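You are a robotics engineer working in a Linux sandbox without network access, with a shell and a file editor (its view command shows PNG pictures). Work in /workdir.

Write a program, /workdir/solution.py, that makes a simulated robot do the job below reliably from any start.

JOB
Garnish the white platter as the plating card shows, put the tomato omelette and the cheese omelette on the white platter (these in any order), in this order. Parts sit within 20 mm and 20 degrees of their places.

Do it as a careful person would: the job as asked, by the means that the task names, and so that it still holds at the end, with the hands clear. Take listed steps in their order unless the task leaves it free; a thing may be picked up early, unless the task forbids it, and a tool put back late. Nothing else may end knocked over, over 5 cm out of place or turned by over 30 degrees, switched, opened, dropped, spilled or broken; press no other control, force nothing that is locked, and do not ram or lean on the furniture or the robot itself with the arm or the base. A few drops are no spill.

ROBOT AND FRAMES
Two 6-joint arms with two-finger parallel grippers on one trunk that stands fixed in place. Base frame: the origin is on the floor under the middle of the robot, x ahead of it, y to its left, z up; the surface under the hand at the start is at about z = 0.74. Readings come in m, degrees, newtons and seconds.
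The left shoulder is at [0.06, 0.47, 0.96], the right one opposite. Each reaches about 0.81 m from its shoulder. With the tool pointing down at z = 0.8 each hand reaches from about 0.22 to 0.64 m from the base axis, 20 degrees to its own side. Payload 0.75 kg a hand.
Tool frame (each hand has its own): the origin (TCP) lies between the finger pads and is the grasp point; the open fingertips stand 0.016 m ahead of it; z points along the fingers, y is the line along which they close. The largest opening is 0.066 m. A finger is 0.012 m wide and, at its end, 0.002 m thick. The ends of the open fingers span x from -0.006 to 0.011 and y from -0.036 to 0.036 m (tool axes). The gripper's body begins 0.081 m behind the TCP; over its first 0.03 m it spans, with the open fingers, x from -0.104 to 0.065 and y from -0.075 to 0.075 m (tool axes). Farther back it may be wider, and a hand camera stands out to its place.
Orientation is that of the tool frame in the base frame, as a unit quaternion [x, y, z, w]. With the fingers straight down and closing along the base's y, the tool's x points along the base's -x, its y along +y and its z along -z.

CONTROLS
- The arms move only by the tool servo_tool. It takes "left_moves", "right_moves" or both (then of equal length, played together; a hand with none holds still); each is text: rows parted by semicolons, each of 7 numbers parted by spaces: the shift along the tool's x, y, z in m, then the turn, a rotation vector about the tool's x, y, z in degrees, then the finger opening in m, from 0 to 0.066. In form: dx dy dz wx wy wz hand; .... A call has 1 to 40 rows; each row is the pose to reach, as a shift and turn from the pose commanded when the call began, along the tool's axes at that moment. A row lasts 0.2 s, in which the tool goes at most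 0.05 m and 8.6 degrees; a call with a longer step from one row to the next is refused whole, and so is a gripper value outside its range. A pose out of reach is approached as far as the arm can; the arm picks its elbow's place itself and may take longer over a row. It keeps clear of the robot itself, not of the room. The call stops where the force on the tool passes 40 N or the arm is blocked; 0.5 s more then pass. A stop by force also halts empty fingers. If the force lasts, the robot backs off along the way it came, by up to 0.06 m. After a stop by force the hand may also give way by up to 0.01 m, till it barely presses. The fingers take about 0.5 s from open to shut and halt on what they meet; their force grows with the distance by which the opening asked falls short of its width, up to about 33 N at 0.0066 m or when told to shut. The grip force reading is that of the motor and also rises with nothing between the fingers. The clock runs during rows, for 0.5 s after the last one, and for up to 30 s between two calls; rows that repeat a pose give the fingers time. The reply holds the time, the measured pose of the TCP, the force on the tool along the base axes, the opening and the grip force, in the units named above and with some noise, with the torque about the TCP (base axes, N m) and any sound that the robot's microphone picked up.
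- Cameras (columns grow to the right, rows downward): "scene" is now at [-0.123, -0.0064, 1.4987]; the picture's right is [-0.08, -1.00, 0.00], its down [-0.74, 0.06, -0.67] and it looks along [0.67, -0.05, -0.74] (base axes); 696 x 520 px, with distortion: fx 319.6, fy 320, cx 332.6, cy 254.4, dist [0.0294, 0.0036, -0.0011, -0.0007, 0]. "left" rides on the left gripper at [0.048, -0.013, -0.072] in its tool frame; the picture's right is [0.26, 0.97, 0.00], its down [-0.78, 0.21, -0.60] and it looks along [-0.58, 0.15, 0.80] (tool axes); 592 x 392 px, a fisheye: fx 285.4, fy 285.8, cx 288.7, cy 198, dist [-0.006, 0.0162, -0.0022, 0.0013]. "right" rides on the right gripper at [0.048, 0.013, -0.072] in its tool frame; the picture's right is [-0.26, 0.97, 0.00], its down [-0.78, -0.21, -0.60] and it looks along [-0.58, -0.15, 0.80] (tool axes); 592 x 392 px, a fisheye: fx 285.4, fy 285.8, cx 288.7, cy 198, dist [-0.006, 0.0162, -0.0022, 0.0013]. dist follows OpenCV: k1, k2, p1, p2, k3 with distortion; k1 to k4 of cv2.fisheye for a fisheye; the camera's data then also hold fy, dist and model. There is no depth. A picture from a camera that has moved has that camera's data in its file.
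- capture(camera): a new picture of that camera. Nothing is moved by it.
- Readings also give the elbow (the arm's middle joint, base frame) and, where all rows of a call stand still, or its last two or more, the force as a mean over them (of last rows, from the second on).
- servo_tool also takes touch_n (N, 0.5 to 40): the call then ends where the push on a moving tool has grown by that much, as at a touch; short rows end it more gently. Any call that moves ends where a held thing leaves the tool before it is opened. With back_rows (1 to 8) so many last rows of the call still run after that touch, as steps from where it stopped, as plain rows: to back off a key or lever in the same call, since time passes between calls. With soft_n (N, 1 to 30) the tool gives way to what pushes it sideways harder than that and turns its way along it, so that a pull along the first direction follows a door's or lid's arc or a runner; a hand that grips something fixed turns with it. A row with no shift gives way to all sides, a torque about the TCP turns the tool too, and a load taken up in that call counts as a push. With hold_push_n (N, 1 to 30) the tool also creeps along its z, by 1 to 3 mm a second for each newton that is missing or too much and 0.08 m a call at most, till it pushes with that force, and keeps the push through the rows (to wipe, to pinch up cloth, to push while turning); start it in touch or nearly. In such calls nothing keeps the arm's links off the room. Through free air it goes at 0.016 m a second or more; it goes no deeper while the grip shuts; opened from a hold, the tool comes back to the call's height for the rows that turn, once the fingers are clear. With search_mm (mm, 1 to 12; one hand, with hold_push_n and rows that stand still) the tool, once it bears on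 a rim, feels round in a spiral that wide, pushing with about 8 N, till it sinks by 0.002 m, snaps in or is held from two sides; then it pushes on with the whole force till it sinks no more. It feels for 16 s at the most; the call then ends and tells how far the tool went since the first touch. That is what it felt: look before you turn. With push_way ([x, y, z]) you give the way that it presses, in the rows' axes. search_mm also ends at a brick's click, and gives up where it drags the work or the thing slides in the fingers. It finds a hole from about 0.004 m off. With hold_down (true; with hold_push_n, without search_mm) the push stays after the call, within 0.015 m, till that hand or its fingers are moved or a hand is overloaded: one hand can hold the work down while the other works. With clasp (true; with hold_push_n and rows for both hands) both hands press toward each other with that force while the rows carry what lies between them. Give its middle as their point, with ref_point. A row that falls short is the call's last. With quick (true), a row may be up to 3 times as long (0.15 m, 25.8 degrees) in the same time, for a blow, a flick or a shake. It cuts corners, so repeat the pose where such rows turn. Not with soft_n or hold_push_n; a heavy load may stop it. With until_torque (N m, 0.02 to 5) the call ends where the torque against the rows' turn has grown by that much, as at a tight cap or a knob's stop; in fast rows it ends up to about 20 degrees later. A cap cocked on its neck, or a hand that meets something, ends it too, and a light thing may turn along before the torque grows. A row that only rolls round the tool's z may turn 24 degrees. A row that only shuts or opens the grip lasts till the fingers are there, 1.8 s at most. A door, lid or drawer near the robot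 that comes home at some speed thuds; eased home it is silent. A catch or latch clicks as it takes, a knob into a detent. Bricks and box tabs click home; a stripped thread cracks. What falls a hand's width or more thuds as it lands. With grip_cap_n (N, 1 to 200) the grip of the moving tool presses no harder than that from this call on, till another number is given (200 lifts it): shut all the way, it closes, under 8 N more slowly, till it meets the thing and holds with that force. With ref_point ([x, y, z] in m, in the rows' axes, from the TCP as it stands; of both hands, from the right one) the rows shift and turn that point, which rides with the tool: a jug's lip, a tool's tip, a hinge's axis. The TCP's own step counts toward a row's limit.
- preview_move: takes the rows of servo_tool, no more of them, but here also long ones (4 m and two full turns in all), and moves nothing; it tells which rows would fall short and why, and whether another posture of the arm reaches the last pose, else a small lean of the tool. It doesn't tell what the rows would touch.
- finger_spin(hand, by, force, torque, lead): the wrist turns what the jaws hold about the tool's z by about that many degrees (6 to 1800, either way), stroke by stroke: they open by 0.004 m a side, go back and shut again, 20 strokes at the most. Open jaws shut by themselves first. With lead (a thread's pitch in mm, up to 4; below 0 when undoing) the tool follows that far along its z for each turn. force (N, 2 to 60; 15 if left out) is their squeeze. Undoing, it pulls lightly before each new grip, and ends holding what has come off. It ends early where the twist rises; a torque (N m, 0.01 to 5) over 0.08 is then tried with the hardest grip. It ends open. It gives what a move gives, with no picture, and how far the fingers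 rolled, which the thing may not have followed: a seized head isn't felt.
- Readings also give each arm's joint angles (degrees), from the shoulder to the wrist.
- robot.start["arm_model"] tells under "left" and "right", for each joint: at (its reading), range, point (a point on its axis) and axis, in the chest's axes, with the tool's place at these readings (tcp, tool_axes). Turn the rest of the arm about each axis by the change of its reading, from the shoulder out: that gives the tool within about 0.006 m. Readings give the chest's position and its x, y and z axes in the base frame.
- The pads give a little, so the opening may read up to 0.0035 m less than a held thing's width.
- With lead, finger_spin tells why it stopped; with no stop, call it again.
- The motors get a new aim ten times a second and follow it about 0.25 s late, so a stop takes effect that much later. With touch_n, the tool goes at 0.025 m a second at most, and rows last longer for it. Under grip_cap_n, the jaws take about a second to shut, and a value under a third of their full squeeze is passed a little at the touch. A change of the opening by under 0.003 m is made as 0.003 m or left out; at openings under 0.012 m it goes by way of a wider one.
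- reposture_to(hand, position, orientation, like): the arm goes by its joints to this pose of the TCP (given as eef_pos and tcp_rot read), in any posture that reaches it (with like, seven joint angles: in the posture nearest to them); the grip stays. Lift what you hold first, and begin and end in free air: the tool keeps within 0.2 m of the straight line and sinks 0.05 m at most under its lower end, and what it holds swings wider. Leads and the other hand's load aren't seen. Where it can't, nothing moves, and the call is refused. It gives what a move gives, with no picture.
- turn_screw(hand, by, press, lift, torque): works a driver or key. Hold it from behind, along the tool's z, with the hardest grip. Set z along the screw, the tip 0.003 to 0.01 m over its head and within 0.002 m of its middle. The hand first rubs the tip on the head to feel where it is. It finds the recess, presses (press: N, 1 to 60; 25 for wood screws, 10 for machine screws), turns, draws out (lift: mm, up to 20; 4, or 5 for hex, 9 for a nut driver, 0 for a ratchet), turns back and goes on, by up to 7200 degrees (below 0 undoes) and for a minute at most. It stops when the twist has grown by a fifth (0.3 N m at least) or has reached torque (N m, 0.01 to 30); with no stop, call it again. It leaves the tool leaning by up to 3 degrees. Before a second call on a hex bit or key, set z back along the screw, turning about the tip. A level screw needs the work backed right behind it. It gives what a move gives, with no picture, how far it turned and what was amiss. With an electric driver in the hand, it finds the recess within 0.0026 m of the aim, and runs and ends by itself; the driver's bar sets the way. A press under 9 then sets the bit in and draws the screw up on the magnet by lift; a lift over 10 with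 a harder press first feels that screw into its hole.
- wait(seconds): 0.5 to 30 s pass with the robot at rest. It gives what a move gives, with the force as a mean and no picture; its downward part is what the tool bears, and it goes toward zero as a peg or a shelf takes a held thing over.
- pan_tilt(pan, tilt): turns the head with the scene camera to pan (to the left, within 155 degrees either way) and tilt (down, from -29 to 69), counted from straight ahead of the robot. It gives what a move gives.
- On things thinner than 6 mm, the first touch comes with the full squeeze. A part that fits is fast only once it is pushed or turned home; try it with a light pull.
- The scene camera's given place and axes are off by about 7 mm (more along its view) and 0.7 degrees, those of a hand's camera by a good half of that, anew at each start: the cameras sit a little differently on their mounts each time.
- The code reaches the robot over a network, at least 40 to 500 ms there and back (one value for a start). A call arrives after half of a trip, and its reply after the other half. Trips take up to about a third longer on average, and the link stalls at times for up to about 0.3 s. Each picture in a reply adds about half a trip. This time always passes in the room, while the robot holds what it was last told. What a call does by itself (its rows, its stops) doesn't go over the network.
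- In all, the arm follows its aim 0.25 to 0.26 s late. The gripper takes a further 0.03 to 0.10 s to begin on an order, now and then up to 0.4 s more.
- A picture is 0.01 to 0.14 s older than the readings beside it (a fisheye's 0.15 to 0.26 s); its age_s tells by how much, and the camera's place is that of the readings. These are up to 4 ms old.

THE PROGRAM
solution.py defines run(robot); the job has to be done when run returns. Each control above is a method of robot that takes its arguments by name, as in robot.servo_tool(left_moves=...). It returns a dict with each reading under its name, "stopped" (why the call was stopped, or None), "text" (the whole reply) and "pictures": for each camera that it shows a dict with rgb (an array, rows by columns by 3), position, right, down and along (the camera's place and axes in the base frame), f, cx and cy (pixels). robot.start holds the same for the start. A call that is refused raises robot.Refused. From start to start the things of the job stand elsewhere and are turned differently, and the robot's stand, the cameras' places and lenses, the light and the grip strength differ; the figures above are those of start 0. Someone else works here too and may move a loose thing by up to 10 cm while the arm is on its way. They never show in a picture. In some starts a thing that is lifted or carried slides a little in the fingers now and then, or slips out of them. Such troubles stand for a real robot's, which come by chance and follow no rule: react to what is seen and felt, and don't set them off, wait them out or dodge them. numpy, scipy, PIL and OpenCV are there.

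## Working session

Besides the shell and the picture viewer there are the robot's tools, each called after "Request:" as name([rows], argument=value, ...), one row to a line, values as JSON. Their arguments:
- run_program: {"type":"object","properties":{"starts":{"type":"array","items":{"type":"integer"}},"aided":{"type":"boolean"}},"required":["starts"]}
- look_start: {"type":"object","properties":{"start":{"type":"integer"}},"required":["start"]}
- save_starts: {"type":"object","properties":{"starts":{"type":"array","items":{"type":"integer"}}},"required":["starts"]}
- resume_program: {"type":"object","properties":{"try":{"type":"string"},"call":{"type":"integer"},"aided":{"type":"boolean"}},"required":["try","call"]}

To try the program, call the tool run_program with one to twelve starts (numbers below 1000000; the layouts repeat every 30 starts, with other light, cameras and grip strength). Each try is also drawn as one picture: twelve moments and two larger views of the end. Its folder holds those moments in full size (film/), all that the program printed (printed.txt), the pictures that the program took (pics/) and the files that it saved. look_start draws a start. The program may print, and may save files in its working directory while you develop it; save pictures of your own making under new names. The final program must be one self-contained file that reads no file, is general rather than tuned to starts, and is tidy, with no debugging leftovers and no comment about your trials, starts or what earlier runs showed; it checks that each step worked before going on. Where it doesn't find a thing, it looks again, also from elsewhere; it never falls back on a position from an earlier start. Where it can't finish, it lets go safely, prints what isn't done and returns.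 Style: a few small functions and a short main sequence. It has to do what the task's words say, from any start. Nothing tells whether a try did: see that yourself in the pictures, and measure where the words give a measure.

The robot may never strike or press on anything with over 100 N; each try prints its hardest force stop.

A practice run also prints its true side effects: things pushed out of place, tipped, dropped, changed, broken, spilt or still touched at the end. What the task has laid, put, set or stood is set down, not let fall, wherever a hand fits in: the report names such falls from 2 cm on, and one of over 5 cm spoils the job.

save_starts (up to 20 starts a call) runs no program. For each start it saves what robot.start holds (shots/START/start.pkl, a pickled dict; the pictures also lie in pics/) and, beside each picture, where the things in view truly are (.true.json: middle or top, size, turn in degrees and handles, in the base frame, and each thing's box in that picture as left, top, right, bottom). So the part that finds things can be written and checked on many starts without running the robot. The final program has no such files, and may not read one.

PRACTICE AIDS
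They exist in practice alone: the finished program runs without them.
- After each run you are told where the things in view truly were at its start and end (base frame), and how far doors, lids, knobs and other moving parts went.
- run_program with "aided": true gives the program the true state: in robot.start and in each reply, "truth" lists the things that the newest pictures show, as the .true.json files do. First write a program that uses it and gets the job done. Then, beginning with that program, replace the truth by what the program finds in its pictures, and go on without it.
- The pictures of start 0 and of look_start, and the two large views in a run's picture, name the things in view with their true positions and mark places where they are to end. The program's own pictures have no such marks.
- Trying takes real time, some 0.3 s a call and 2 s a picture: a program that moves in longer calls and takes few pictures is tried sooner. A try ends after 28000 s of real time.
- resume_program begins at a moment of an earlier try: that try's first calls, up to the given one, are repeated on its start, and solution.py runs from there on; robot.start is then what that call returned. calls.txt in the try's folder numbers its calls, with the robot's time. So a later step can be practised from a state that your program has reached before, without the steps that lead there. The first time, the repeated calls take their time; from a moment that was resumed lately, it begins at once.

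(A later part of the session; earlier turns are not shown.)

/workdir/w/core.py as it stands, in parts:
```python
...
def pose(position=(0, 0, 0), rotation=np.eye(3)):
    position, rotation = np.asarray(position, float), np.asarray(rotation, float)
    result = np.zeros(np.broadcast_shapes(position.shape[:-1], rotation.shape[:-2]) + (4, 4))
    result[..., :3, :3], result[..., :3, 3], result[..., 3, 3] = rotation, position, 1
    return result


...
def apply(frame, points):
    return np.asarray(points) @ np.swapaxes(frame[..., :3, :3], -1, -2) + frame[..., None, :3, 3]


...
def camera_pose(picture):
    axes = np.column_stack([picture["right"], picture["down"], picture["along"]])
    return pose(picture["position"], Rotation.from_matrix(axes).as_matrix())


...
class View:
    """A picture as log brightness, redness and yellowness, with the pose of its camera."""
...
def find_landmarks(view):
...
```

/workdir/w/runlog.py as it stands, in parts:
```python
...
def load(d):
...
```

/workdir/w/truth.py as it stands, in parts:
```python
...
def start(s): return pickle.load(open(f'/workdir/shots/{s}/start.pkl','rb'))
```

View /workdir/w/ev.png

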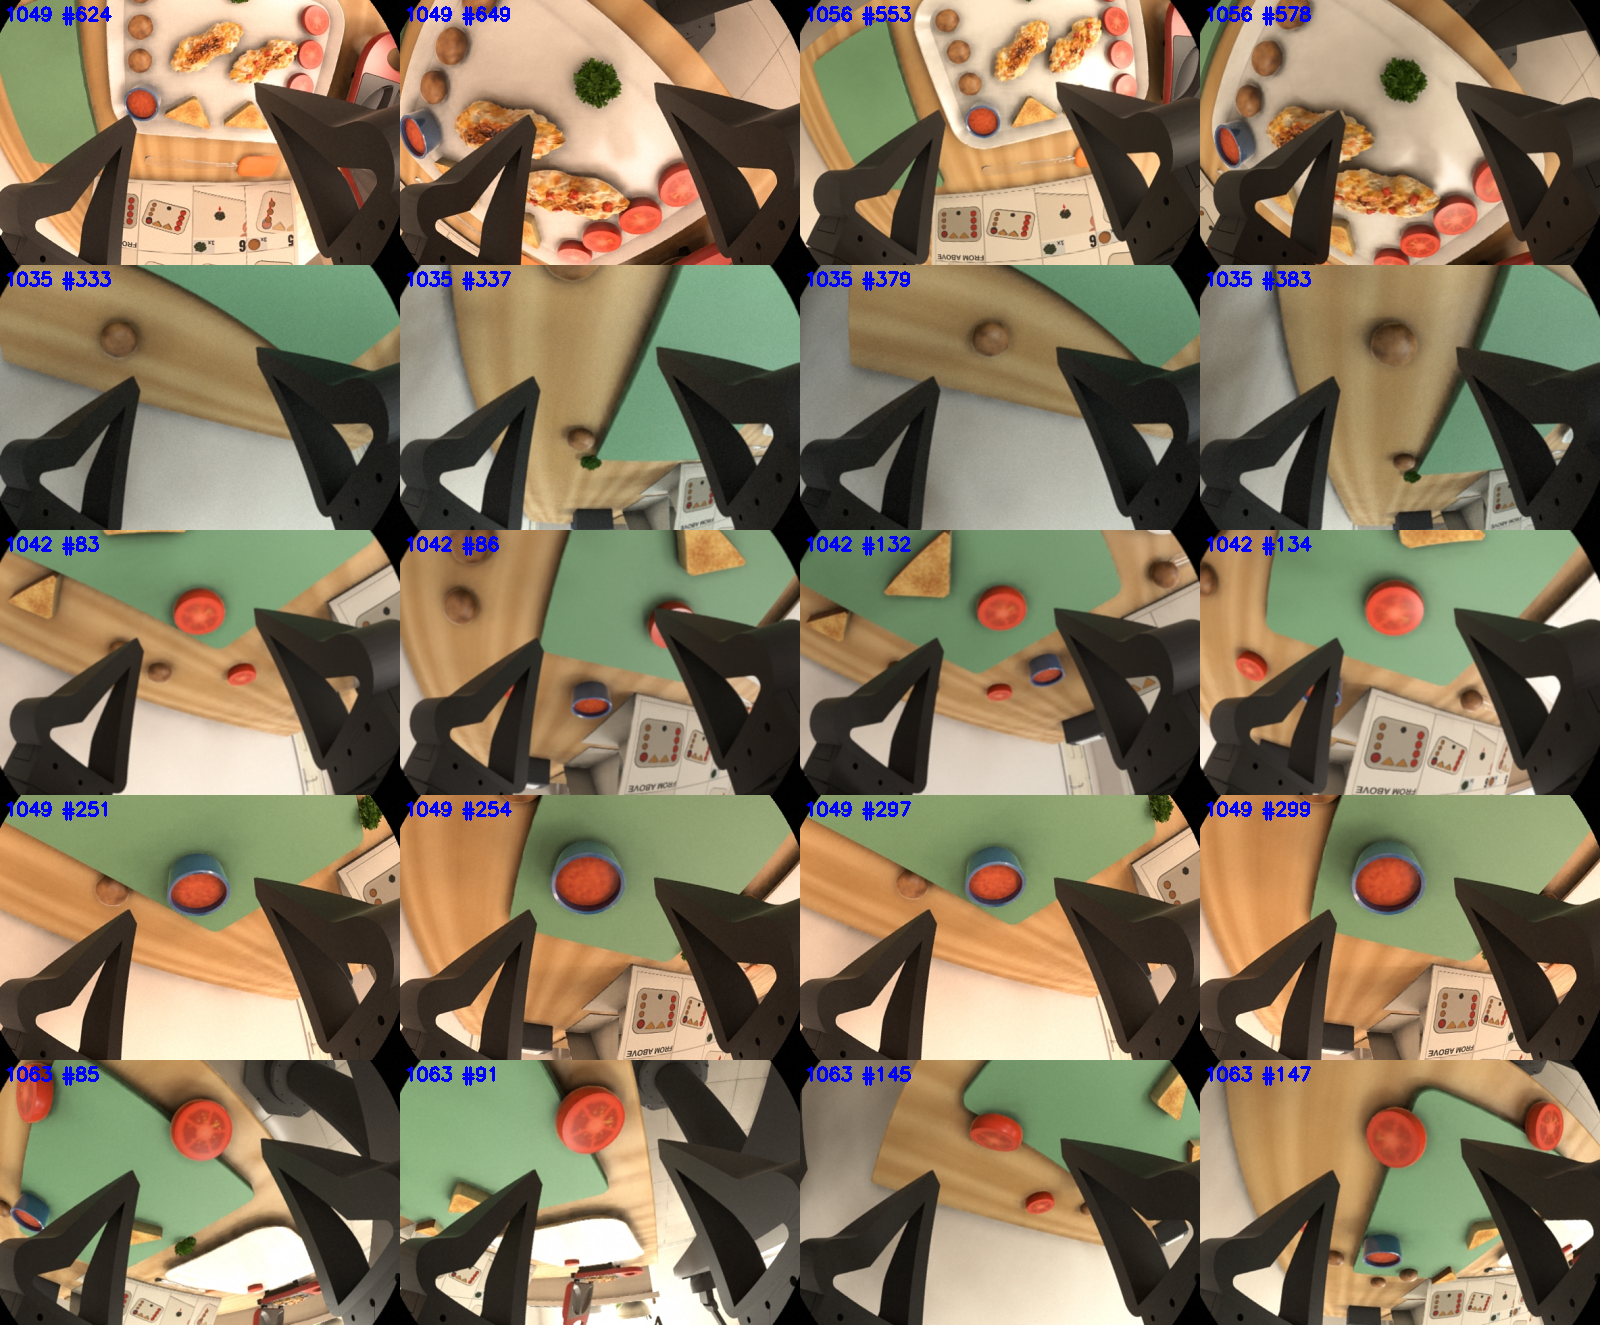

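```bash
cd /workdir && cp solution.py w/final_v34.py && md5sum solution.py runs/034_start1000/solution.py && cat > solution.py <<'E'
def run(robot):
    print(robot.start["stopped"])
    print(robot.start["text"][:700])
E
```

```text
b1e08778d255172d5cf020dba213cdbd  solution.py
b1e08778d255172d5cf020dba213cdbd  runs/034_start1000/solution.py
```

Request:
resume_program(try="034_start1063", call=79)

```text
start 1063: the program ran to its end; ended at 155 s after 0 calls; force stops 0; side effects: none; picture: runs/035_start1063/film.png
truly, at the start (base frame, m): white platter middle [0.417, -0.057, 0.748], turned -88.0 degrees; tomato slice middle [0.345, -0.287, 0.758], turned -120.0 degrees; tomato slice middle [0.472, -0.551, 0.746], turned -65.0 degrees; tomato slice middle [0.336, -0.484, 0.756], turned 31.0 degrees; tomato slice middle [0.285, -0.365, 0.754], turned -84.0 degrees; grilled mushroom middle [0.569, -0.515, 0.75], turned -73.0 degrees; grilled mushroom middle [0.671, -0.418, 0.75], turned 154.0 degrees; grilled mushroom middle [0.582, -0.383, 0.762], turned 131.0 degrees; toast triangle middle [0.428, -0.337, 0.759], turned 157.0 degrees; toast triangle middle [0.586, -0.298, 0.759], turned -2.0 degrees; blue relish pot middle [0.487, -0.455, 0.765], turned -11.0 degrees; parsley tuft middle [0.413, -0.261, 0.757], turned -116.0 degrees; tomato omelette middle [0.455, 0.296, 0.787]; white platter top [0.417, -0.057, 0.746], turned -88.0 degrees; cheese omelette middle [0.455, 0.193, 0.788]; green garnish board middle [0.455, -0.375, 0.746], turned -90.0 degrees
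truly, at the end (base frame, m): white platter middle [0.417, -0.057, 0.748], turned -88.0 degrees; tomato slice middle [0.488, 0.059, 0.752], turned -42.0 degrees; tomato slice middle [0.472, -0.551, 0.746], turned -65.0 degrees; tomato slice middle [0.279, -0.364, 0.753], turned -86.0 degrees; grilled mushroom middle [0.569, -0.515, 0.75], turned -73.0 degrees; grilled mushroom middle [0.671, -0.418, 0.75], turned 154.0 degrees; grilled mushroom middle [0.581, -0.383, 0.762], turned 131.0 degrees; toast triangle middle [0.427, -0.337, 0.759], turned 157.0 degrees; toast triangle middle [0.585, -0.297, 0.759], turned -2.0 degrees; blue relish pot middle [0.486, -0.455, 0.765], turned -11.0 degrees; parsley tuft middle [0.413, -0.261, 0.757], turned -115.0 degrees; tomato omelette middle [0.455, 0.296, 0.787]; white platter top [0.417, -0.057, 0.746], turned -88.0 degrees; cheese omelette middle [0.455, 0.193, 0.788]; green garnish board middle [0.454, -0.375, 0.746], turned -90.0 degrees; stoneware mixing bowl middle [0.42, 0.65, 0.945], turned 90.0 degrees
truly, parts that move: omelette iron lid turns from 0 (shut) to 104 (open) degrees: 104 at the start, 104 to 104 on the way, 104 at the end
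stopped in row 4 (right hand): the held thing left the tool; the commanded pose is now the measured one
time_s: 155.1
left_eef_pos: [0.2893, 0.4356, 0.9984]
left_tcp_rot: [-0.001, 1.0, -0.008, 0.003]
left_contact_force: [0.1, -0.8, -0.2]
left_moment: [0.02, -0.01, -0.02]
left_opening: 0.0659
left_gripper_force: 0.1
left_joint angles: [7.8, -23.2, 0.0, 124.9, 0.9, 77.9, 7.6]
left_elbow: [-0.0029, 0.479, 1.2589]
right_eef_pos: [0.28, -0.3641, 0.7901]
right_tcp_rot: [-0.658, 0.723, 0.155, 0.144]
right_contact_force: [0.1, 0.1, -3.0]
right_moment: [-0.05, -0.08, -0.09]
right_opening: 0.0209
right_gripper_force: 0.1
right_joint angles: [6.1, 8.4, 0.0, 148.5, 52.6, 31.1, -126.0]
right_elbow: [0.1621, -0.4591, 1.2481]
right joints allow a turn about the tool's z of: [300.0, -50.0]
chest position: [-0
```

```bash
cd /workdir && cp w/final_v34.py solution.py && md5sum solution.py
```

```text
b1e08778d255172d5cf020dba213cdbd  solution.py
```

Request:
run_program(starts=[1070,1077,1084,1091,1098,1105,1112,1119,1126,1133], aided=false)

```text
start 1070: the program ran to its end; ended at 871 s after 493 calls; force stops 0; side effects: none; picture: runs/036_start1070/film.png
truly, at the start (base frame, m): white platter middle [0.411, -0.054, 0.748], turned -90.0 degrees; tomato slice middle [0.33, -0.305, 0.758], turned -90.0 degrees; tomato slice middle [0.476, -0.406, 0.758], turned 122.0 degrees; tomato slice middle [0.278, -0.459, 0.753], turned 66.0 degrees; tomato slice middle [0.406, -0.321, 0.758], turned -77.0 degrees; grilled mushroom middle [0.469, -0.507, 0.75], turned -162.0 degrees; grilled mushroom middle [0.306, -0.536, 0.75], turned 143.0 degrees; grilled mushroom middle [0.647, -0.464, 0.75], turned 90.0 degrees; toast triangle middle [0.468, -0.293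, 0.759], turned -83.0 degrees; toast triangle middle [0.586, -0.516, 0.747], turned 75.0 degrees; blue relish pot middle [0.57, -0.41, 0.765], turned -42.0 degrees; parsley tuft middle [0.415, -0.502, 0.751], turned -4.0 degrees; tomato omelette middle [0.455, 0.296, 0.787]; white platter top [0.411, -0.054, 0.746], turned -90.0 degrees; cheese omelette middle [0.455, 0.193, 0.788]; green garnish board middle [0.455, -0.375, 0.746], turned -90.0 degrees
truly, at the end (base frame, m): white platter middle [0.411, -0.054, 0.748], turned -90.0 degrees; tomato slice middle [0.436, 0.06, 0.752], turned -47.0 degrees; tomato slice middle [0.386, 0.06, 0.752], turned 133.0 degrees; tomato slice middle [0.334, 0.06, 0.752], turned 82.0 degrees; tomato slice middle [0.485, 0.06, 0.752], turned -6.0 degrees; grilled mushroom middle [0.427, -0.17, 0.756], turned 140.0 degrees; grilled mushroom middle [0.381, -0.169, 0.756], turned 153.0 degrees; grilled mushroom middle [0.331, -0.171, 0.756], turned 103.0 degrees; toast triangle middle [0.489, -0.012, 0.753], turned 89.0 degrees; toast triangle middle [0.489, -0.094, 0.753], turned 89.0 degrees; blue relish pot middle [0.481, -0.165, 0.759], turned -30.0 degrees; parsley tuft middle [0.327, -0.054, 0.757], turned -77.0 degrees; tomato omelette middle [0.405, -0.006, 0.757]; white platter top [0.411, -0.054, 0.746], turned -90.0 degrees; cheese omelette middle [0.405, -0.091, 0.758]; stoneware mixing bowl middle [0.42, 0.65, 0.945], turned 90.0 degrees
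truly, parts that move: omelette iron lid turns from 0 (shut) to 104 (open) degrees: 104 at the start, 104 to 104 on the way, 104 at the end
The platter is ready.

start 1077: the program ran to its end; ended at 1164 s after 594 calls; force stops 0; side effects: none; picture: runs/036_start1077/film.png
truly, at the start (base frame, m): white platter middle [0.406, -0.062, 0.748], turned -87.0 degrees; tomato slice middle [0.331, -0.275, 0.758], turned -92.0 degrees; tomato slice middle [0.359, -0.451, 0.758], turned -80.0 degrees; tomato slice middle [0.491, -0.525, 0.746], turned 156.0 degrees; tomato slice middle [0.32, -0.35, 0.758], turned -86.0 degrees; grilled mushroom middle [0.649, -0.348, 0.75], turned 163.0 degrees; grilled mushroom middle [0.299, -0.54, 0.75], turned 118.0 degrees; grilled mushroom middle [0.588, -0.241, 0.75], turned 92.0 degrees; toast triangle middle [0.469, -0.417, 0.759], turned -40.0 degrees; toast triangle middle [0.627, -0.506, 0.751], turned -86.0 degrees; blue relish pot middle [0.569, -0.314, 0.765], turned -164.0 degrees; parsley tuft middle [0.577, -0.417, 0.763], turned 179.0 degrees; tomato omelette middle [0.455, 0.296, 0.787]; white platter top [0.406, -0.062, 0.746], turned -87.0 degrees; cheese omelette middle [0.455, 0.193, 0.788]; green garnish board middle [0.455, -0.375, 0.746], turned -90.0 degrees
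truly, at the end (base frame, m): white platter middle [0.405, -0.062, 0.748], turned -87.0 degrees; tomato slice middle [0.475, 0.056, 0.752], turned -16.0 degrees; tomato slice middle [0.378, 0.051, 0.752], turned -94.0 degrees; tomato slice middle [0.325, 0.046, 0.752], turned 146.0 degrees; tomato slice middle [0.425, 0.053, 0.752], turned -27.0 degrees; grilled mushroom middle [0.378, -0.181, 0.756], turned 106.0 degrees; grilled mushroom middle [0.333, -0.181, 0.756], turned 129.0 degrees; grilled mushroom middle [0.428, -0.176, 0.756], turned 47.0 degrees; toast triangle middle [0.481, -0.018, 0.753], turned 92.0 degrees; toast triangle middle [0.486, -0.098, 0.753], turned 92.0 degrees; blue relish pot middle [0.482, -0.17, 0.759], turned -166.0 degrees; parsley tuft middle [0.325, -0.064, 0.757], turned 165.0 degrees; tomato omelette middle [0.398, -0.016, 0.757]; white platter top [0.405, -0.062, 0.746], turned -87.0 degrees; cheese omelette middle [0.396, -0.095, 0.757]; stoneware mixing bowl middle [0.42, 0.65, 0.945], turned 90.0 degrees
truly, parts that move: omelette iron lid turns from 0 (shut) to 104 (open) degrees: 104 at the start, 104 to 104 on the way, 104 at the end
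The platter is ready.

start 1084: the program ran to its end; ended at 1164 s after 662 calls; force stops 0; side effects: none; picture: runs/036_start1084/film.png
truly, at the start (base frame, m): white platter middle [0.398, -0.075, 0.748], turned -91.0 degrees; tomato slice middle [0.445, -0.355, 0.758], turned -118.0 degrees; tomato slice middle [0.377, -0.551, 0.746], turned 141.0 degrees; tomato slice middle [0.326, -0.365, 0.758], turned -83.0 degrees; tomato slice middle [0.471, -0.541, 0.746], turned -138.0 degrees; grilled mushroom middle [0.524, -0.429, 0.762], turned 105.0 degrees; grilled mushroom middle [0.374, -0.293, 0.762], turned 25.0 degrees; grilled mushroom middle [0.594, -0.234, 0.75], turned -101.0 degrees; toast triangle middle [0.513, -0.3, 0.759], turned 98.0 degrees; toast triangle middle [0.566, -0.148, 0.759], turned -96.0 degrees; blue relish pot middle [0.644, -0.476, 0.753], turned -13.0 degrees; parsley tuft middle [0.666, -0.396, 0.751], turned -87.0 degrees; tomato omelette middle [0.455, 0.296, 0.787]; white platter top [0.398, -0.075, 0.746], turned -91.0 degrees; cheese omelette middle [0.455, 0.193, 0.788]; omelette iron lid middle [0.559, 0.245, 0.876], turned to 104.0 degrees (shut 0.0, open 104.0)
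truly, at the end (base frame, m): white platter middle [0.398, -0.073, 0.748], turned -90.0 degrees; tomato slice middle [0.474, 0.039, 0.752], turned -131.0 degrees; tomato slice middle [0.322, 0.04, 0.752], turned 142.0 degrees; tomato slice middle [0.426, 0.04, 0.752], turned -116.0 degrees; tomato slice middle [0.371, 0.039, 0.752], turned -134.0 degrees; grilled mushroom middle [0.322, -0.188, 0.756], turned 110.0 degrees; grilled mushroom middle [0.416, -0.188, 0.756], turned 29.0 degrees; grilled mushroom middle [0.366, -0.191, 0.756], turned -48.0 degrees; toast triangle middle [0.477, -0.114, 0.753], turned 90.0 degrees; toast triangle middle [0.476, -0.033, 0.753], turned 90.0 degrees; blue relish pot middle [0.471, -0.184, 0.759], turned 5.0 degrees; parsley tuft middle [0.313, -0.073, 0.757], turned -174.0 degrees; tomato omelette middle [0.398, -0.026, 0.757]; white platter top [0.398, -0.073, 0.746], turned -90.0 degrees; cheese omelette middle [0.389, -0.103, 0.758]; stoneware mixing bowl middle [0.42, 0.65, 0.945], turned 90.0 degrees
truly, parts that move: omelette iron lid turns from 0 (shut) to 104 (open) degrees: 104 at the start, 104 to 104 on the way, 104 at the end
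The platter is ready.

start 1091: the program ran to its end; ended at 1149 s after 569 calls; force stops 0; side effects: none; picture: runs/036_start1091/film.png
truly, at the start (base frame, m): white platter middle [0.415, -0.029, 0.748], turned -87.0 degrees; tomato slice middle [0.315, -0.253, 0.758], turned 9.0 degrees; tomato slice middle [0.436, -0.431, 0.758], turned -161.0 degrees; tomato slice middle [0.503, -0.536, 0.746], turned -153.0 degrees; tomato slice middle [0.407, -0.542, 0.746], turned -39.0 degrees; grilled mushroom middle [0.295, -0.393, 0.762], turned -13.0 degrees; grilled mushroom middle [0.677, -0.348, 0.75], turned -55.0 degrees; grilled mushroom middle [0.615, -0.453, 0.75], turned -166.0 degrees; toast triangle middle [0.466, -0.312, 0.759], turned -85.0 degrees; toast triangle middle [0.552, -0.302, 0.759], turned 79.0 degrees; blue relish pot middle [0.513, -0.398, 0.765], turned -9.0 degrees; parsley tuft middle [0.369, -0.443, 0.763], turned -113.0 degrees; tomato omelette middle [0.455, 0.296, 0.787]; white platter top [0.415, -0.029, 0.746], turned -87.0 degrees; cheese omelette middle [0.455, 0.193, 0.788]; omelette iron lid middle [0.559, 0.245, 0.876], turned to 104.0 degrees (shut 0.0, open 104.0)
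truly, at the end (base frame, m): white platter middle [0.371, -0.034, 0.748], turned -89.0 degrees; tomato slice middle [0.445, 0.081, 0.752], turned 80.0 degrees; tomato slice middle [0.398, 0.081, 0.752], turned -169.0 degrees; tomato slice middle [0.297, 0.073, 0.752], turned -148.0 degrees; tomato slice middle [0.347, 0.079, 0.752], turned -27.0 degrees; grilled mushroom middle [0.393, -0.153, 0.756], turned -9.0 degrees; grilled mushroom middle [0.343, -0.153, 0.756], turned -152.0 degrees; grilled mushroom middle [0.296, -0.155, 0.756], turned -106.0 degrees; toast triangle middle [0.451, 0.003, 0.753], turned 90.0 degrees; toast triangle middle [0.452, -0.074, 0.753], turned 91.0 degrees; blue relish pot middle [0.445, -0.148, 0.759], turned -4.0 degrees; parsley tuft middle [0.288, -0.042, 0.757], turned -126.0 degrees; tomato omelette middle [0.365, 0.012, 0.757]; white platter top [0.371, -0.034, 0.746], turned -89.0 degrees; cheese omelette middle [0.361, -0.068, 0.757]; stoneware mixing bowl middle [0.42, 0.65, 0.945], turned 90.0 degrees
truly, parts that move: omelette iron lid turns from 0 (shut) to 104 (open) degrees: 104 at the start, 104 to 104 on the way, 104 at the end
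The platter is ready.

start 1098: the program ran to its end; ended at 1007 s after 509 calls; force stops 0; side effects: none; picture: runs/036_start1098/film.png
truly, at the start (base frame, m): white platter middle [0.393, -0.052, 0.748], turned 94.0 degrees; tomato slice middle [0.299, -0.292, 0.758], turned -16.0 degrees; tomato slice middle [0.395, -0.422, 0.758], turned -132.0 degrees; tomato slice middle [0.295, -0.508, 0.746], turned -3.0 degrees; tomato slice middle [0.403, -0.307, 0.758], turned -70.0 degrees; grilled mushroom middle [0.618, -0.492, 0.754], turned -172.0 degrees; grilled mushroom middle [0.365, -0.544, 0.75], turned -140.0 degrees; grilled mushroom middle [0.306, -0.383, 0.762], turned 163.0 degrees; toast triangle middle [0.475, -0.33, 0.759], turned -82.0 degrees; toast triangle middle [0.573, -0.26, 0.756], turned -78.0 degrees; blue relish pot middle [0.489, -0.445, 0.765], turned 166.0 degrees; parsley tuft middle [0.448, -0.518, 0.751], turned 108.0 degrees; tomato omelette middle [0.455, 0.296, 0.787]; white platter top [0.393, -0.052, 0.746], turned 94.0 degrees; cheese omelette middle [0.455, 0.193, 0.788]; green garnish board middle [0.455, -0.375, 0.746], turned -90.0 degrees
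truly, at the end (base frame, m): white platter middle [0.38, -0.079, 0.748], turned 93.0 degrees; tomato slice middle [0.4, 0.035, 0.752], turned 49.0 degrees; tomato slice middle [0.35, 0.032, 0.752], turned -124.0 degrees; tomato slice middle [0.299, 0.03, 0.752], turned -14.0 degrees; tomato slice middle [0.45, 0.038, 0.752], turned -90.0 degrees; grilled mushroom middle [0.307, -0.2, 0.756], turned -110.0 degrees; grilled mushroom middle [0.353, -0.197, 0.756], turned -139.0 degrees; grilled mushroom middle [0.399, -0.196, 0.756], turned 166.0 degrees; toast triangle middle [0.462, -0.114, 0.753], turned 92.0 degrees; toast triangle middle [0.458, -0.037, 0.753], turned 92.0 degrees; blue relish pot middle [0.456, -0.187, 0.759], turned 168.0 degrees; parsley tuft middle [0.296, -0.083, 0.757], turned 64.0 degrees; tomato omelette middle [0.377, -0.035, 0.757]; white platter top [0.38, -0.079, 0.746], turned -87.0 degrees; cheese omelette middle [0.372, -0.112, 0.757]; stoneware mixing bowl middle [0.42, 0.65, 0.945], turned 90.0 degrees
truly, parts that move: omelette iron lid turns from 0 (shut) to 104 (open) degrees: 104 at the start, 104 to 104 on the way, 104 at the end
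The platter is ready.

start 1105: the program ran to its end; ended at 873 s after 499 calls; force stops 0; side effects: none; picture: runs/036_start1105/film.png
truly, at the start (base frame, m): white platter middle [0.402, -0.046, 0.748], turned -88.0 degrees; tomato slice middle [0.406, -0.308, 0.758], turned -126.0 degrees; tomato slice middle [0.463, -0.409, 0.758], turned 60.0 degrees; tomato slice middle [0.433, -0.54, 0.746], turned 130.0 degrees; tomato slice middle [0.34, -0.431, 0.758], turned 167.0 degrees; grilled mushroom middle [0.271, -0.347, 0.75], turned 83.0 degrees; grilled mushroom middle [0.547, -0.514, 0.75], turned -59.0 degrees; grilled mushroom middle [0.331, -0.509, 0.75], turned -77.0 degrees; toast triangle middle [0.476, -0.304, 0.759], turned -87.0 degrees; toast triangle middle [0.549, -0.377, 0.759], turned -17.0 degrees; blue relish pot middle [0.651, -0.419, 0.753], turned 1.0 degrees; parsley tuft middle [0.656, -0.361, 0.751], turned 96.0 degrees; tomato omelette middle [0.455, 0.296, 0.787]; white platter top [0.402, -0.046, 0.746], turned -88.0 degrees; cheese omelette middle [0.455, 0.193, 0.788]; green garnish board middle [0.455, -0.375, 0.746], turned -90.0 degrees
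truly, at the end (base frame, m): white platter middle [0.402, -0.047, 0.748], turned -88.0 degrees; tomato slice middle [0.473, 0.069, 0.752], turned -156.0 degrees; tomato slice middle [0.422, 0.067, 0.752], turned 63.0 degrees; tomato slice middle [0.32, 0.064, 0.752], turned 135.0 degrees; tomato slice middle [0.374, 0.067, 0.752], turned 138.0 degrees; grilled mushroom middle [0.419, -0.163, 0.756], turned 100.0 degrees; grilled mushroom middle [0.327, -0.165, 0.756], turned -90.0 degrees; grilled mushroom middle [0.374, -0.163, 0.756], turned -120.0 degrees; toast triangle middle [0.478, -0.005, 0.753], turned 91.0 degrees; toast triangle middle [0.483, -0.084, 0.753], turned 92.0 degrees; blue relish pot middle [0.476, -0.156, 0.759], turned -1.0 degrees; parsley tuft middle [0.317, -0.05, 0.757], turned 84.0 degrees; tomato omelette middle [0.4, -0.001, 0.757]; white platter top [0.402, -0.047, 0.746], turned -88.0 degrees; cheese omelette middle [0.394, -0.076, 0.758]; stoneware mixing bowl middle [0.42, 0.65, 0.945], turned 90.0 degrees
truly, parts that move: omelette iron lid turns from 0 (shut) to 104 (open) degrees: 104 at the start, 104 to 104 on the way, 104 at the end
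The platter is ready.

start 1112: the program ran to its end; ended at 888 s after 526 calls; force stops 0; side effects: none; picture: runs/036_start1112/film.png
truly, at the start (base frame, m): white platter middle [0.415, -0.076, 0.748], turned -87.0 degrees; tomato slice middle [0.322, -0.531, 0.746], turned 18.0 degrees; tomato slice middle [0.314, -0.348, 0.758], turned 71.0 degrees; tomato slice middle [0.329, -0.445, 0.758], turned 0.0 degrees; tomato slice middle [0.402, -0.356, 0.758], turned -53.0 degrees; grilled mushroom middle [0.487, -0.328, 0.762], turned 122.0 degrees; grilled mushroom middle [0.435, -0.443, 0.762], turned -97.0 degrees; grilled mushroom middle [0.577, -0.531, 0.75], turned -158.0 degrees; toast triangle middle [0.524, -0.458, 0.759], turned -8.0 degrees; toast triangle middle [0.649, -0.378, 0.747], turned 111.0 degrees; blue relish pot middle [0.419, -0.535, 0.753], turned 154.0 degrees; parsley tuft middle [0.517, -0.52, 0.751], turned 131.0 degrees; tomato omelette middle [0.455, 0.296, 0.787]; white platter top [0.415, -0.076, 0.746], turned -87.0 degrees; cheese omelette middle [0.455, 0.193, 0.788]; green garnish board middle [0.455, -0.375, 0.746], turned -90.0 degrees
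truly, at the end (base frame, m): white platter middle [0.431, -0.051, 0.748], turned -88.0 degrees; tomato slice middle [0.353, 0.06, 0.752], turned 9.0 degrees; tomato slice middle [0.451, 0.064, 0.752], turned 11.0 degrees; tomato slice middle [0.402, 0.062, 0.752], turned -29.0 degrees; tomato slice middle [0.502, 0.065, 0.752], turned -82.0 degrees; grilled mushroom middle [0.451, -0.166, 0.756], turned 141.0 degrees; grilled mushroom middle [0.403, -0.17, 0.756], turned -92.0 degrees; grilled mushroom middle [0.354, -0.171, 0.756], turned -148.0 degrees; toast triangle middle [0.51, -0.089, 0.753], turned 91.0 degrees; toast triangle middle [0.508, -0.008, 0.753], turned 91.0 degrees; blue relish pot middle [0.507, -0.16, 0.759], turned 168.0 degrees; parsley tuft middle [0.344, -0.056, 0.757], turned 103.0 degrees; tomato omelette middle [0.427, -0.005, 0.757]; white platter top [0.431, -0.051, 0.746], turned -88.0 degrees; cheese omelette middle [0.422, -0.082, 0.757]; stoneware mixing bowl middle [0.42, 0.65, 0.945], turned 90.0 degrees
truly, parts that move: omelette iron lid turns from 0 (shut) to 104 (open) degrees: 104 at the start, 104 to 104 on the way, 104 at the end
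The platter is ready.

start 1119: the program ran to its end; ended at 855 s after 511 calls; force stops 0; side effects: none; picture: runs/036_start1119/film.png
truly, at the start (base frame, m): white platter middle [0.42, -0.07, 0.748], turned -90.0 degrees; tomato slice middle [0.446, -0.557, 0.746], turned 135.0 degrees; tomato slice middle [0.301, -0.268, 0.757], turned 8.0 degrees; tomato slice middle [0.335, -0.564, 0.746], turned -134.0 degrees; tomato slice middle [0.301, -0.356, 0.758], turned 122.0 degrees; grilled mushroom middle [0.607, -0.288, 0.762], turned 34.0 degrees; grilled mushroom middle [0.506, -0.273, 0.762], turned -41.0 degrees; grilled mushroom middle [0.611, -0.354, 0.762], turned 149.0 degrees; toast triangle middle [0.55, -0.531, 0.747], turned -73.0 degrees; toast triangle middle [0.651, -0.447, 0.751], turned -23.0 degrees; blue relish pot middle [0.547, -0.445, 0.765], turned -90.0 degrees; parsley tuft middle [0.495, -0.342, 0.763], turned -125.0 degrees; tomato omelette middle [0.455, 0.296, 0.787]; white platter top [0.42, -0.07, 0.746], turned -90.0 degrees; cheese omelette middle [0.455, 0.193, 0.788]; green garnish board middle [0.455, -0.375, 0.746], turned -90.0 degrees
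truly, at the end (base frame, m): white platter middle [0.42, -0.07, 0.748], turned -90.0 degrees; tomato slice middle [0.393, 0.043, 0.752], turned 155.0 degrees; tomato slice middle [0.494, 0.043, 0.752], turned -63.0 degrees; tomato slice middle [0.345, 0.042, 0.752], turned -155.0 degrees; tomato slice middle [0.445, 0.044, 0.752], turned 78.0 degrees; grilled mushroom middle [0.388, -0.187, 0.756], turned 24.0 degrees; grilled mushroom middle [0.435, -0.188, 0.756], turned -58.0 degrees; grilled mushroom middle [0.34, -0.187, 0.756], turned -173.0 degrees; toast triangle middle [0.498, -0.11, 0.753], turned 90.0 degrees; toast triangle middle [0.499, -0.032, 0.753], turned 89.0 degrees; blue relish pot middle [0.489, -0.184, 0.759], turned -74.0 degrees; parsley tuft middle [0.336, -0.071, 0.757], turned -135.0 degrees; tomato omelette middle [0.421, -0.027, 0.757]; white platter top [0.42, -0.07, 0.746], turned -90.0 degrees; cheese omelette middle [0.413, -0.105, 0.757]; stoneware mixing bowl middle [0.42, 0.65, 0.945], turned 90.0 degrees
truly, parts that move: omelette iron lid turns from 0 (shut) to 104 (open) degrees: 104 at the start, 104 to 104 on the way, 104 at the end
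The platter is ready.

start 1126: the program ran to its end; ended at 1198 s after 653 calls; force stops 0; side effects: none; picture: runs/036_start1126/film.png
truly, at the start (base frame, m): white platter middle [0.395, -0.072, 0.748], turned -89.0 degrees; tomato slice middle [0.285, -0.297, 0.754], turned 180.0 degrees; tomato slice middle [0.33, -0.525, 0.746], turned 93.0 degrees; tomato slice middle [0.581, -0.541, 0.746], turned 93.0 degrees; tomato slice middle [0.492, -0.552, 0.746], turned -53.0 degrees; grilled mushroom middle [0.425, -0.296, 0.762], turned 70.0 degrees; grilled mushroom middle [0.501, -0.375, 0.762], turned 31.0 degrees; grilled mushroom middle [0.302, -0.421, 0.762], turned 23.0 degrees; toast triangle middle [0.489, -0.295, 0.759], turned -99.0 degrees; toast triangle middle [0.591, -0.283, 0.759], turned 85.0 degrees; blue relish pot middle [0.626, -0.386, 0.761], turned 60.0 degrees; parsley tuft middle [0.63, -0.158, 0.751], turned 92.0 degrees; tomato omelette middle [0.455, 0.296, 0.787]; white platter top [0.395, -0.072, 0.746], turned -89.0 degrees; cheese omelette middle [0.455, 0.193, 0.788]; green garnish board middle [0.455, -0.375, 0.746], turned -90.0 degrees
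truly, at the end (base frame, m): white platter middle [0.394, -0.07, 0.748], turned -89.0 degrees; tomato slice middle [0.47, 0.046, 0.752], turned 78.0 degrees; tomato slice middle [0.419, 0.043, 0.752], turned 78.0 degrees; tomato slice middle [0.318, 0.039, 0.752], turned 92.0 degrees; tomato slice middle [0.369, 0.038, 0.752], turned -44.0 degrees; grilled mushroom middle [0.416, -0.187, 0.756], turned 83.0 degrees; grilled mushroom middle [0.366, -0.19, 0.756], turned 32.0 degrees; grilled mushroom middle [0.321, -0.189, 0.756], turned 46.0 degrees; toast triangle middle [0.474, -0.032, 0.753], turned 91.0 degrees; toast triangle middle [0.476, -0.11, 0.753], turned 91.0 degrees; blue relish pot middle [0.465, -0.184, 0.759], turned 45.0 degrees; parsley tuft middle [0.31, -0.076, 0.757], turned 48.0 degrees; tomato omelette middle [0.392, -0.026, 0.757]; white platter top [0.394, -0.07, 0.746], turned -89.0 degrees; cheese omelette middle [0.385, -0.102, 0.757]; stoneware mixing bowl middle [0.42, 0.65, 0.945], turned 90.0 degrees
truly, parts that move: omelette iron lid turns from 0 (shut) to 104 (open) degrees: 104 at the start, 104 to 104 on the way, 104 at the end
The platter is ready.

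start 1133: the program ran to its end; ended at 1054 s after 505 calls; force stops 0; side effects: none; picture: runs/036_start1133/film.png
truly, at the start (base frame, m): white platter middle [0.418, -0.07, 0.748], turned -90.0 degrees; tomato slice middle [0.314, -0.293, 0.758], turned 54.0 degrees; tomato slice middle [0.498, -0.551, 0.746], turned -118.0 degrees; tomato slice middle [0.299, -0.41, 0.758], turned -125.0 degrees; tomato slice middle [0.555, -0.323, 0.758], turned 2.0 degrees; grilled mushroom middle [0.413, -0.525, 0.75], turned 129.0 degrees; grilled mushroom middle [0.373, -0.42, 0.762], turned -102.0 degrees; grilled mushroom middle [0.306, -0.498, 0.75], turned -7.0 degrees; toast triangle middle [0.576, -0.52, 0.747], turned -102.0 degrees; toast triangle middle [0.596, -0.204, 0.751], turned -104.0 degrees; blue relish pot middle [0.656, -0.356, 0.753], turned 64.0 degrees; parsley tuft middle [0.612, -0.441, 0.763], turned -16.0 degrees; tomato omelette middle [0.455, 0.296, 0.787]; white platter top [0.418, -0.07, 0.746], turned -90.0 degrees; cheese omelette middle [0.455, 0.193, 0.788]; omelette iron lid middle [0.559, 0.245, 0.876], turned to 104.0 degrees (shut 0.0, open 104.0)
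truly, at the end (base frame, m): white platter middle [0.417, -0.071, 0.748], turned -90.0 degrees; tomato slice middle [0.441, 0.044, 0.752], turned 94.0 degrees; tomato slice middle [0.34, 0.042, 0.752], turned -116.0 degrees; tomato slice middle [0.391, 0.043, 0.752], turned -167.0 degrees; tomato slice middle [0.49, 0.042, 0.752], turned -1.0 degrees; grilled mushroom middle [0.338, -0.189, 0.756], turned 110.0 degrees; grilled mushroom middle [0.434, -0.187, 0.756], turned -105.0 degrees; grilled mushroom middle [0.385, -0.189, 0.756], turned -41.0 degrees; toast triangle middle [0.495, -0.11, 0.753], turned 89.0 degrees; toast triangle middle [0.496, -0.029, 0.753], turned 89.0 degrees; blue relish pot middle [0.49, -0.182, 0.759], turned 53.0 degrees; parsley tuft middle [0.332, -0.071, 0.757], turned -17.0 degrees; tomato omelette middle [0.415, -0.024, 0.757]; white platter top [0.417, -0.071, 0.746], turned -90.0 degrees; cheese omelette middle [0.41, -0.105, 0.757]; stoneware mixing bowl middle [0.42, 0.65, 0.945], turned 90.0 degrees
truly, parts that move: omelette iron lid turns from 0 (shut) to 104 (open) degrees: 104 at the start, 104 to 104 on the way, 104 at the end
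The platter is ready.
```

```bash
cd /workdir/w && for d in ../runs/036_*; do echo -n "${d##*start} waits[$(grep wait $d/calls.txt | cut -d' ' -f1 | tr '\n' ' ')]: "; ls $d/pics | grep png | sort -n | sed 's/.png//; s/_left/l/; s/_right/r/; s/_scene/SCENE/' | tr '\n' ' ' | sed -E 's/SCENE( [0-9]+[lr]){17}/SURVEY/g' | tr ' ' '\n' | grep -B2 SURVEY | tr '\n' ' '; echo " pics $(ls $d/pics | grep -c png)"; done; cat > t15.py <<'E'
from core import *
import glob,json,sys
for d in sys.argv[1:]:
    out=[]
    for p in sorted(glob.glob(d+'/pics/*scene.png'))[1:]:
        j=json.load(open(p[:-3]+'json')); j['rgb']=cv2.imread(p)[...,::-1].copy()
        out.append((p.split('/')[-1][:3],np.round(find_landmarks(View(j))[0],3).tolist()))
    print(d[-4:],out)
E
python t15.py ../runs/036_start{1091,1098,1112}
```

```text
1070 waits[]: 000r 000SCENE 005SURVEY -- 387r 389r 392SURVEY -- 500l 503l 506SURVEY  pics 129
1077 waits[]: 000r 000SCENE 005SURVEY -- 200r 206r 210SURVEY -- 486r 488r 491SURVEY -- 606l 608l 611SURVEY  pics 150
1084 waits[]: 000r 000SCENE 005SURVEY -- 111r 113r 117SURVEY -- 333r 335r 338SURVEY -- 557r 559r 562SURVEY -- 673l 675l 678SURVEY  pics 175
1091 waits[]: 000r 000SCENE 005SURVEY 053SURVEY -- 467r 469r 472SURVEY -- 581l 583l 586SURVEY  pics 147
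1098 waits[]: 000r 000SCENE 005SURVEY 053SURVEY -- 405r 407r 410SURVEY -- 518l 520l 524SURVEY  pics 147
1105 waits[]: 000r 000SCENE 005SURVEY -- 393r 395r 398SURVEY -- 500l 502l 505SURVEY  pics 132
1112 waits[]: 000r 000SCENE 005SURVEY 052SURVEY -- 421r 423r 426SURVEY -- 534l 536l 539SURVEY  pics 147
1119 waits[]: 000r 000SCENE 005SURVEY -- 398r 400r 403SURVEY -- 518l 520l 523SURVEY  pics 129
1126 waits[]: 000r 000SCENE 005SURVEY -- 429r 431r 435SURVEY -- 551r 553r 557SURVEY -- 666l 668l 671SURVEY  pics 163
1133 waits[]: 000r 000SCENE 005SURVEY -- 399r 402r 405SURVEY -- 513l 515l 519SURVEY  pics 129
1091 [('005', [0.402, -0.024, 0.0]), ('053', [0.358, -0.032, 0.0]), ('472', [0.358, -0.028, 0.0]), ('586', [0.358, -0.028, 0.0])]
1098 [('005', [0.394, -0.056, 0.0]), ('053', [0.382, -0.084, 0.0]), ('410', [0.378, -0.084, 0.0]), ('524', [0.382, -0.084, 3.0])]
1112 [('005', [0.434, -0.084, 3.0]), ('052', [0.454, -0.06, 3.0]), ('426', [0.446, -0.06, 3.0]), ('539', [0.45, -0.06, 3.0])]
```

```bash
cd /workdir/w && cat > t16.py <<'E'
from core import *
import glob,json
for s in (1091,1098,1112):
    ps=sorted(glob.glob('../runs/036_start%d/pics/*.json'%s))[4:21]
    z=[]
    for p in ps:
        j=json.load(open(p)); c=camera_pose(j); side=-1 if 'left' in p else 1
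        st=json.load(open('../runs/036_start%d/pics/000_%s.json'%(s,'left' if side<0 else 'right')))
        R=np.column_stack([[.26,.97,0],[-.78,.21,-.6],[-.58,.15,.8]] if side<0 else [[-.26,.97,0],[-.78,-.21,-.6],[-.58,-.15,.8]])
        tool=c@np.linalg.inv(pose((.048,.013*side,-.072),R)); z.append(apply(tool,[[0,0,.016]])[0,2])
    print(s,'fingertip heights at the survey views',np.round(z,2))
def L(s,n):
    im=cv2.resize(cv2.imread(glob.glob('../runs/036_start%d/pics/%03d_*.png'%(s,n))[0]),(400,265),interpolation=cv2.INTER_AREA); cv2.putText(im,'%d #%d'%(s,n),(4,20),0,.6,(255,0,0),2); return im
def seq(s,n,ks):
    ns=sorted(int(p.split('/')[-1][:3]) for p in glob.glob('../runs/036_start%d/pics/*.png'%s)); return [L(s,ns[ns.index(n)+k]) for k in ks]
rows=[seq(1077,210,(-3,-2,-1,19)),seq(1084,117,(-4,-2,-1,19)),seq(1084,338,(-4,-2,-1,19)),seq(1126,435,(-4,-3,-2,-1))]
cv2.imwrite('ev.png',np.vstack([np.hstack(r) for r in rows]))
E
python t16.py; for s in 1077 1084 1126 1105; do echo -n "$s: "; ls ../runs/036_start$s/pics | grep png | sort -n | sed 's/.png//; s/_left/l/; s/_right/r/; s/_scene/SCENE/' | tr '\n' ' ' | sed -E 's/SCENE( [0-9]+[lr]){17}/SURVEY/g'; echo; done
```

```text
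1091 fingertip heights at the survey views [0.92 0.88 0.91 0.89 0.81 0.88 0.83 0.92 0.87 0.87 0.88 0.91 0.91 0.92
 0.91 0.89 0.92]
1098 fingertip heights at the survey views [0.92 0.88 0.91 0.89 0.81 0.87 0.83 0.92 0.87 0.88 0.87 0.91 0.91 0.92
 0.91 0.89 0.92]
1112 fingertip heights at the survey views [0.92 0.88 0.91 0.89 0.81 0.88 0.83 0.92 0.87 0.87 0.87 0.91 0.91 0.91
 0.91 0.89 0.92]
1077: 000l 000r 000SCENE 005SURVEY 052r 054r 058r 080r 083r 085r 088r 095r 122r 124r 127r 129r 132r 158r 161r 163r 165r 170r 193r 195r 198r 200r 206r 210SURVEY 251r 253r 255r 273r 275r 278r 280r 286r 307r 309r 311r 313r 319r 339r 342r 344r 346r 348r 351r 375r 377r 379r 381r 384r 386r 392r 411r 413r 415r 417r 419r 421r 428r 447r 449r 452r 454r 456r 462r 484r 486r 488r 491SURVEY 530l 532l 537l 563r 566r 569l 571l 577l 606l 608l 611SURVEY 
1084: 000l 000r 000SCENE 005SURVEY 051r 053r 057r 081r 083r 086r 088r 092r 111r 113r 117SURVEY 159r 161r 164r 186r 188r 191r 193r 197r 218r 220r 222r 224r 229r 247r 249r 256r 274r 276r 278r 281r 287r 304r 306r 308r 310r 317r 333r 335r 338SURVEY 377r 379r 381r 384r 403r 405r 407r 409r 411r 413r 419r 438r 440r 442r 444r 446r 449r 452r 471r 473r 476r 478r 480r 486r 501r 503r 505r 509r 531r 533r 536r 555r 557r 559r 562SURVEY 601l 603l 608l 639r 641r 644l 646l 653l 673l 675l 678SURVEY 
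1126: 000l 000r 000SCENE 005SURVEY 052r 054r 059r 083r 085r 088r 090r 094r 116r 118r 121r 123r 128r 149r 151r 154r 156r 160r 177r 179r 182r 184r 187r 212r 215r 217r 219r 224r 243r 245r 247r 249r 256r 274r 276r 278r 280r 282r 286r 306r 308r 310r 312r 314r 316r 319r 340r 342r 344r 346r 348r 350r 354r 370r 372r 374r 377r 379r 381r 398r 400r 402r 408r 429r 431r 435SURVEY 473r 476r 479r 498r 500r 503r 506r 525r 527r 533r 549r 551r 553r 557SURVEY 596l 598l 603l 628r 630r 633l 635l 638l 666l 668l 671SURVEY 
1105: 000l 000r 000SCENE 005SURVEY 051r 053r 061r 077r 079r 082r 084r 088r 110r 113r 115r 117r 121r 139r 142r 144r 146r 150r 171r 173r 176r 178r 181r 202r 205r 207r 209r 212r 231r 233r 235r 238r 242r 264r 267r 269r 271r 273r 277r 290r 292r 294r 297r 299r 301r 305r 325r 327r 329r 332r 334r 336r 341r 357r 359r 361r 363r 365r 369r 390r 393r 395r 398SURVEY 438l 440l 446l 466l 468l 470l 472l 477l 500l 502l 505SURVEY 543r 545r 547r 
```

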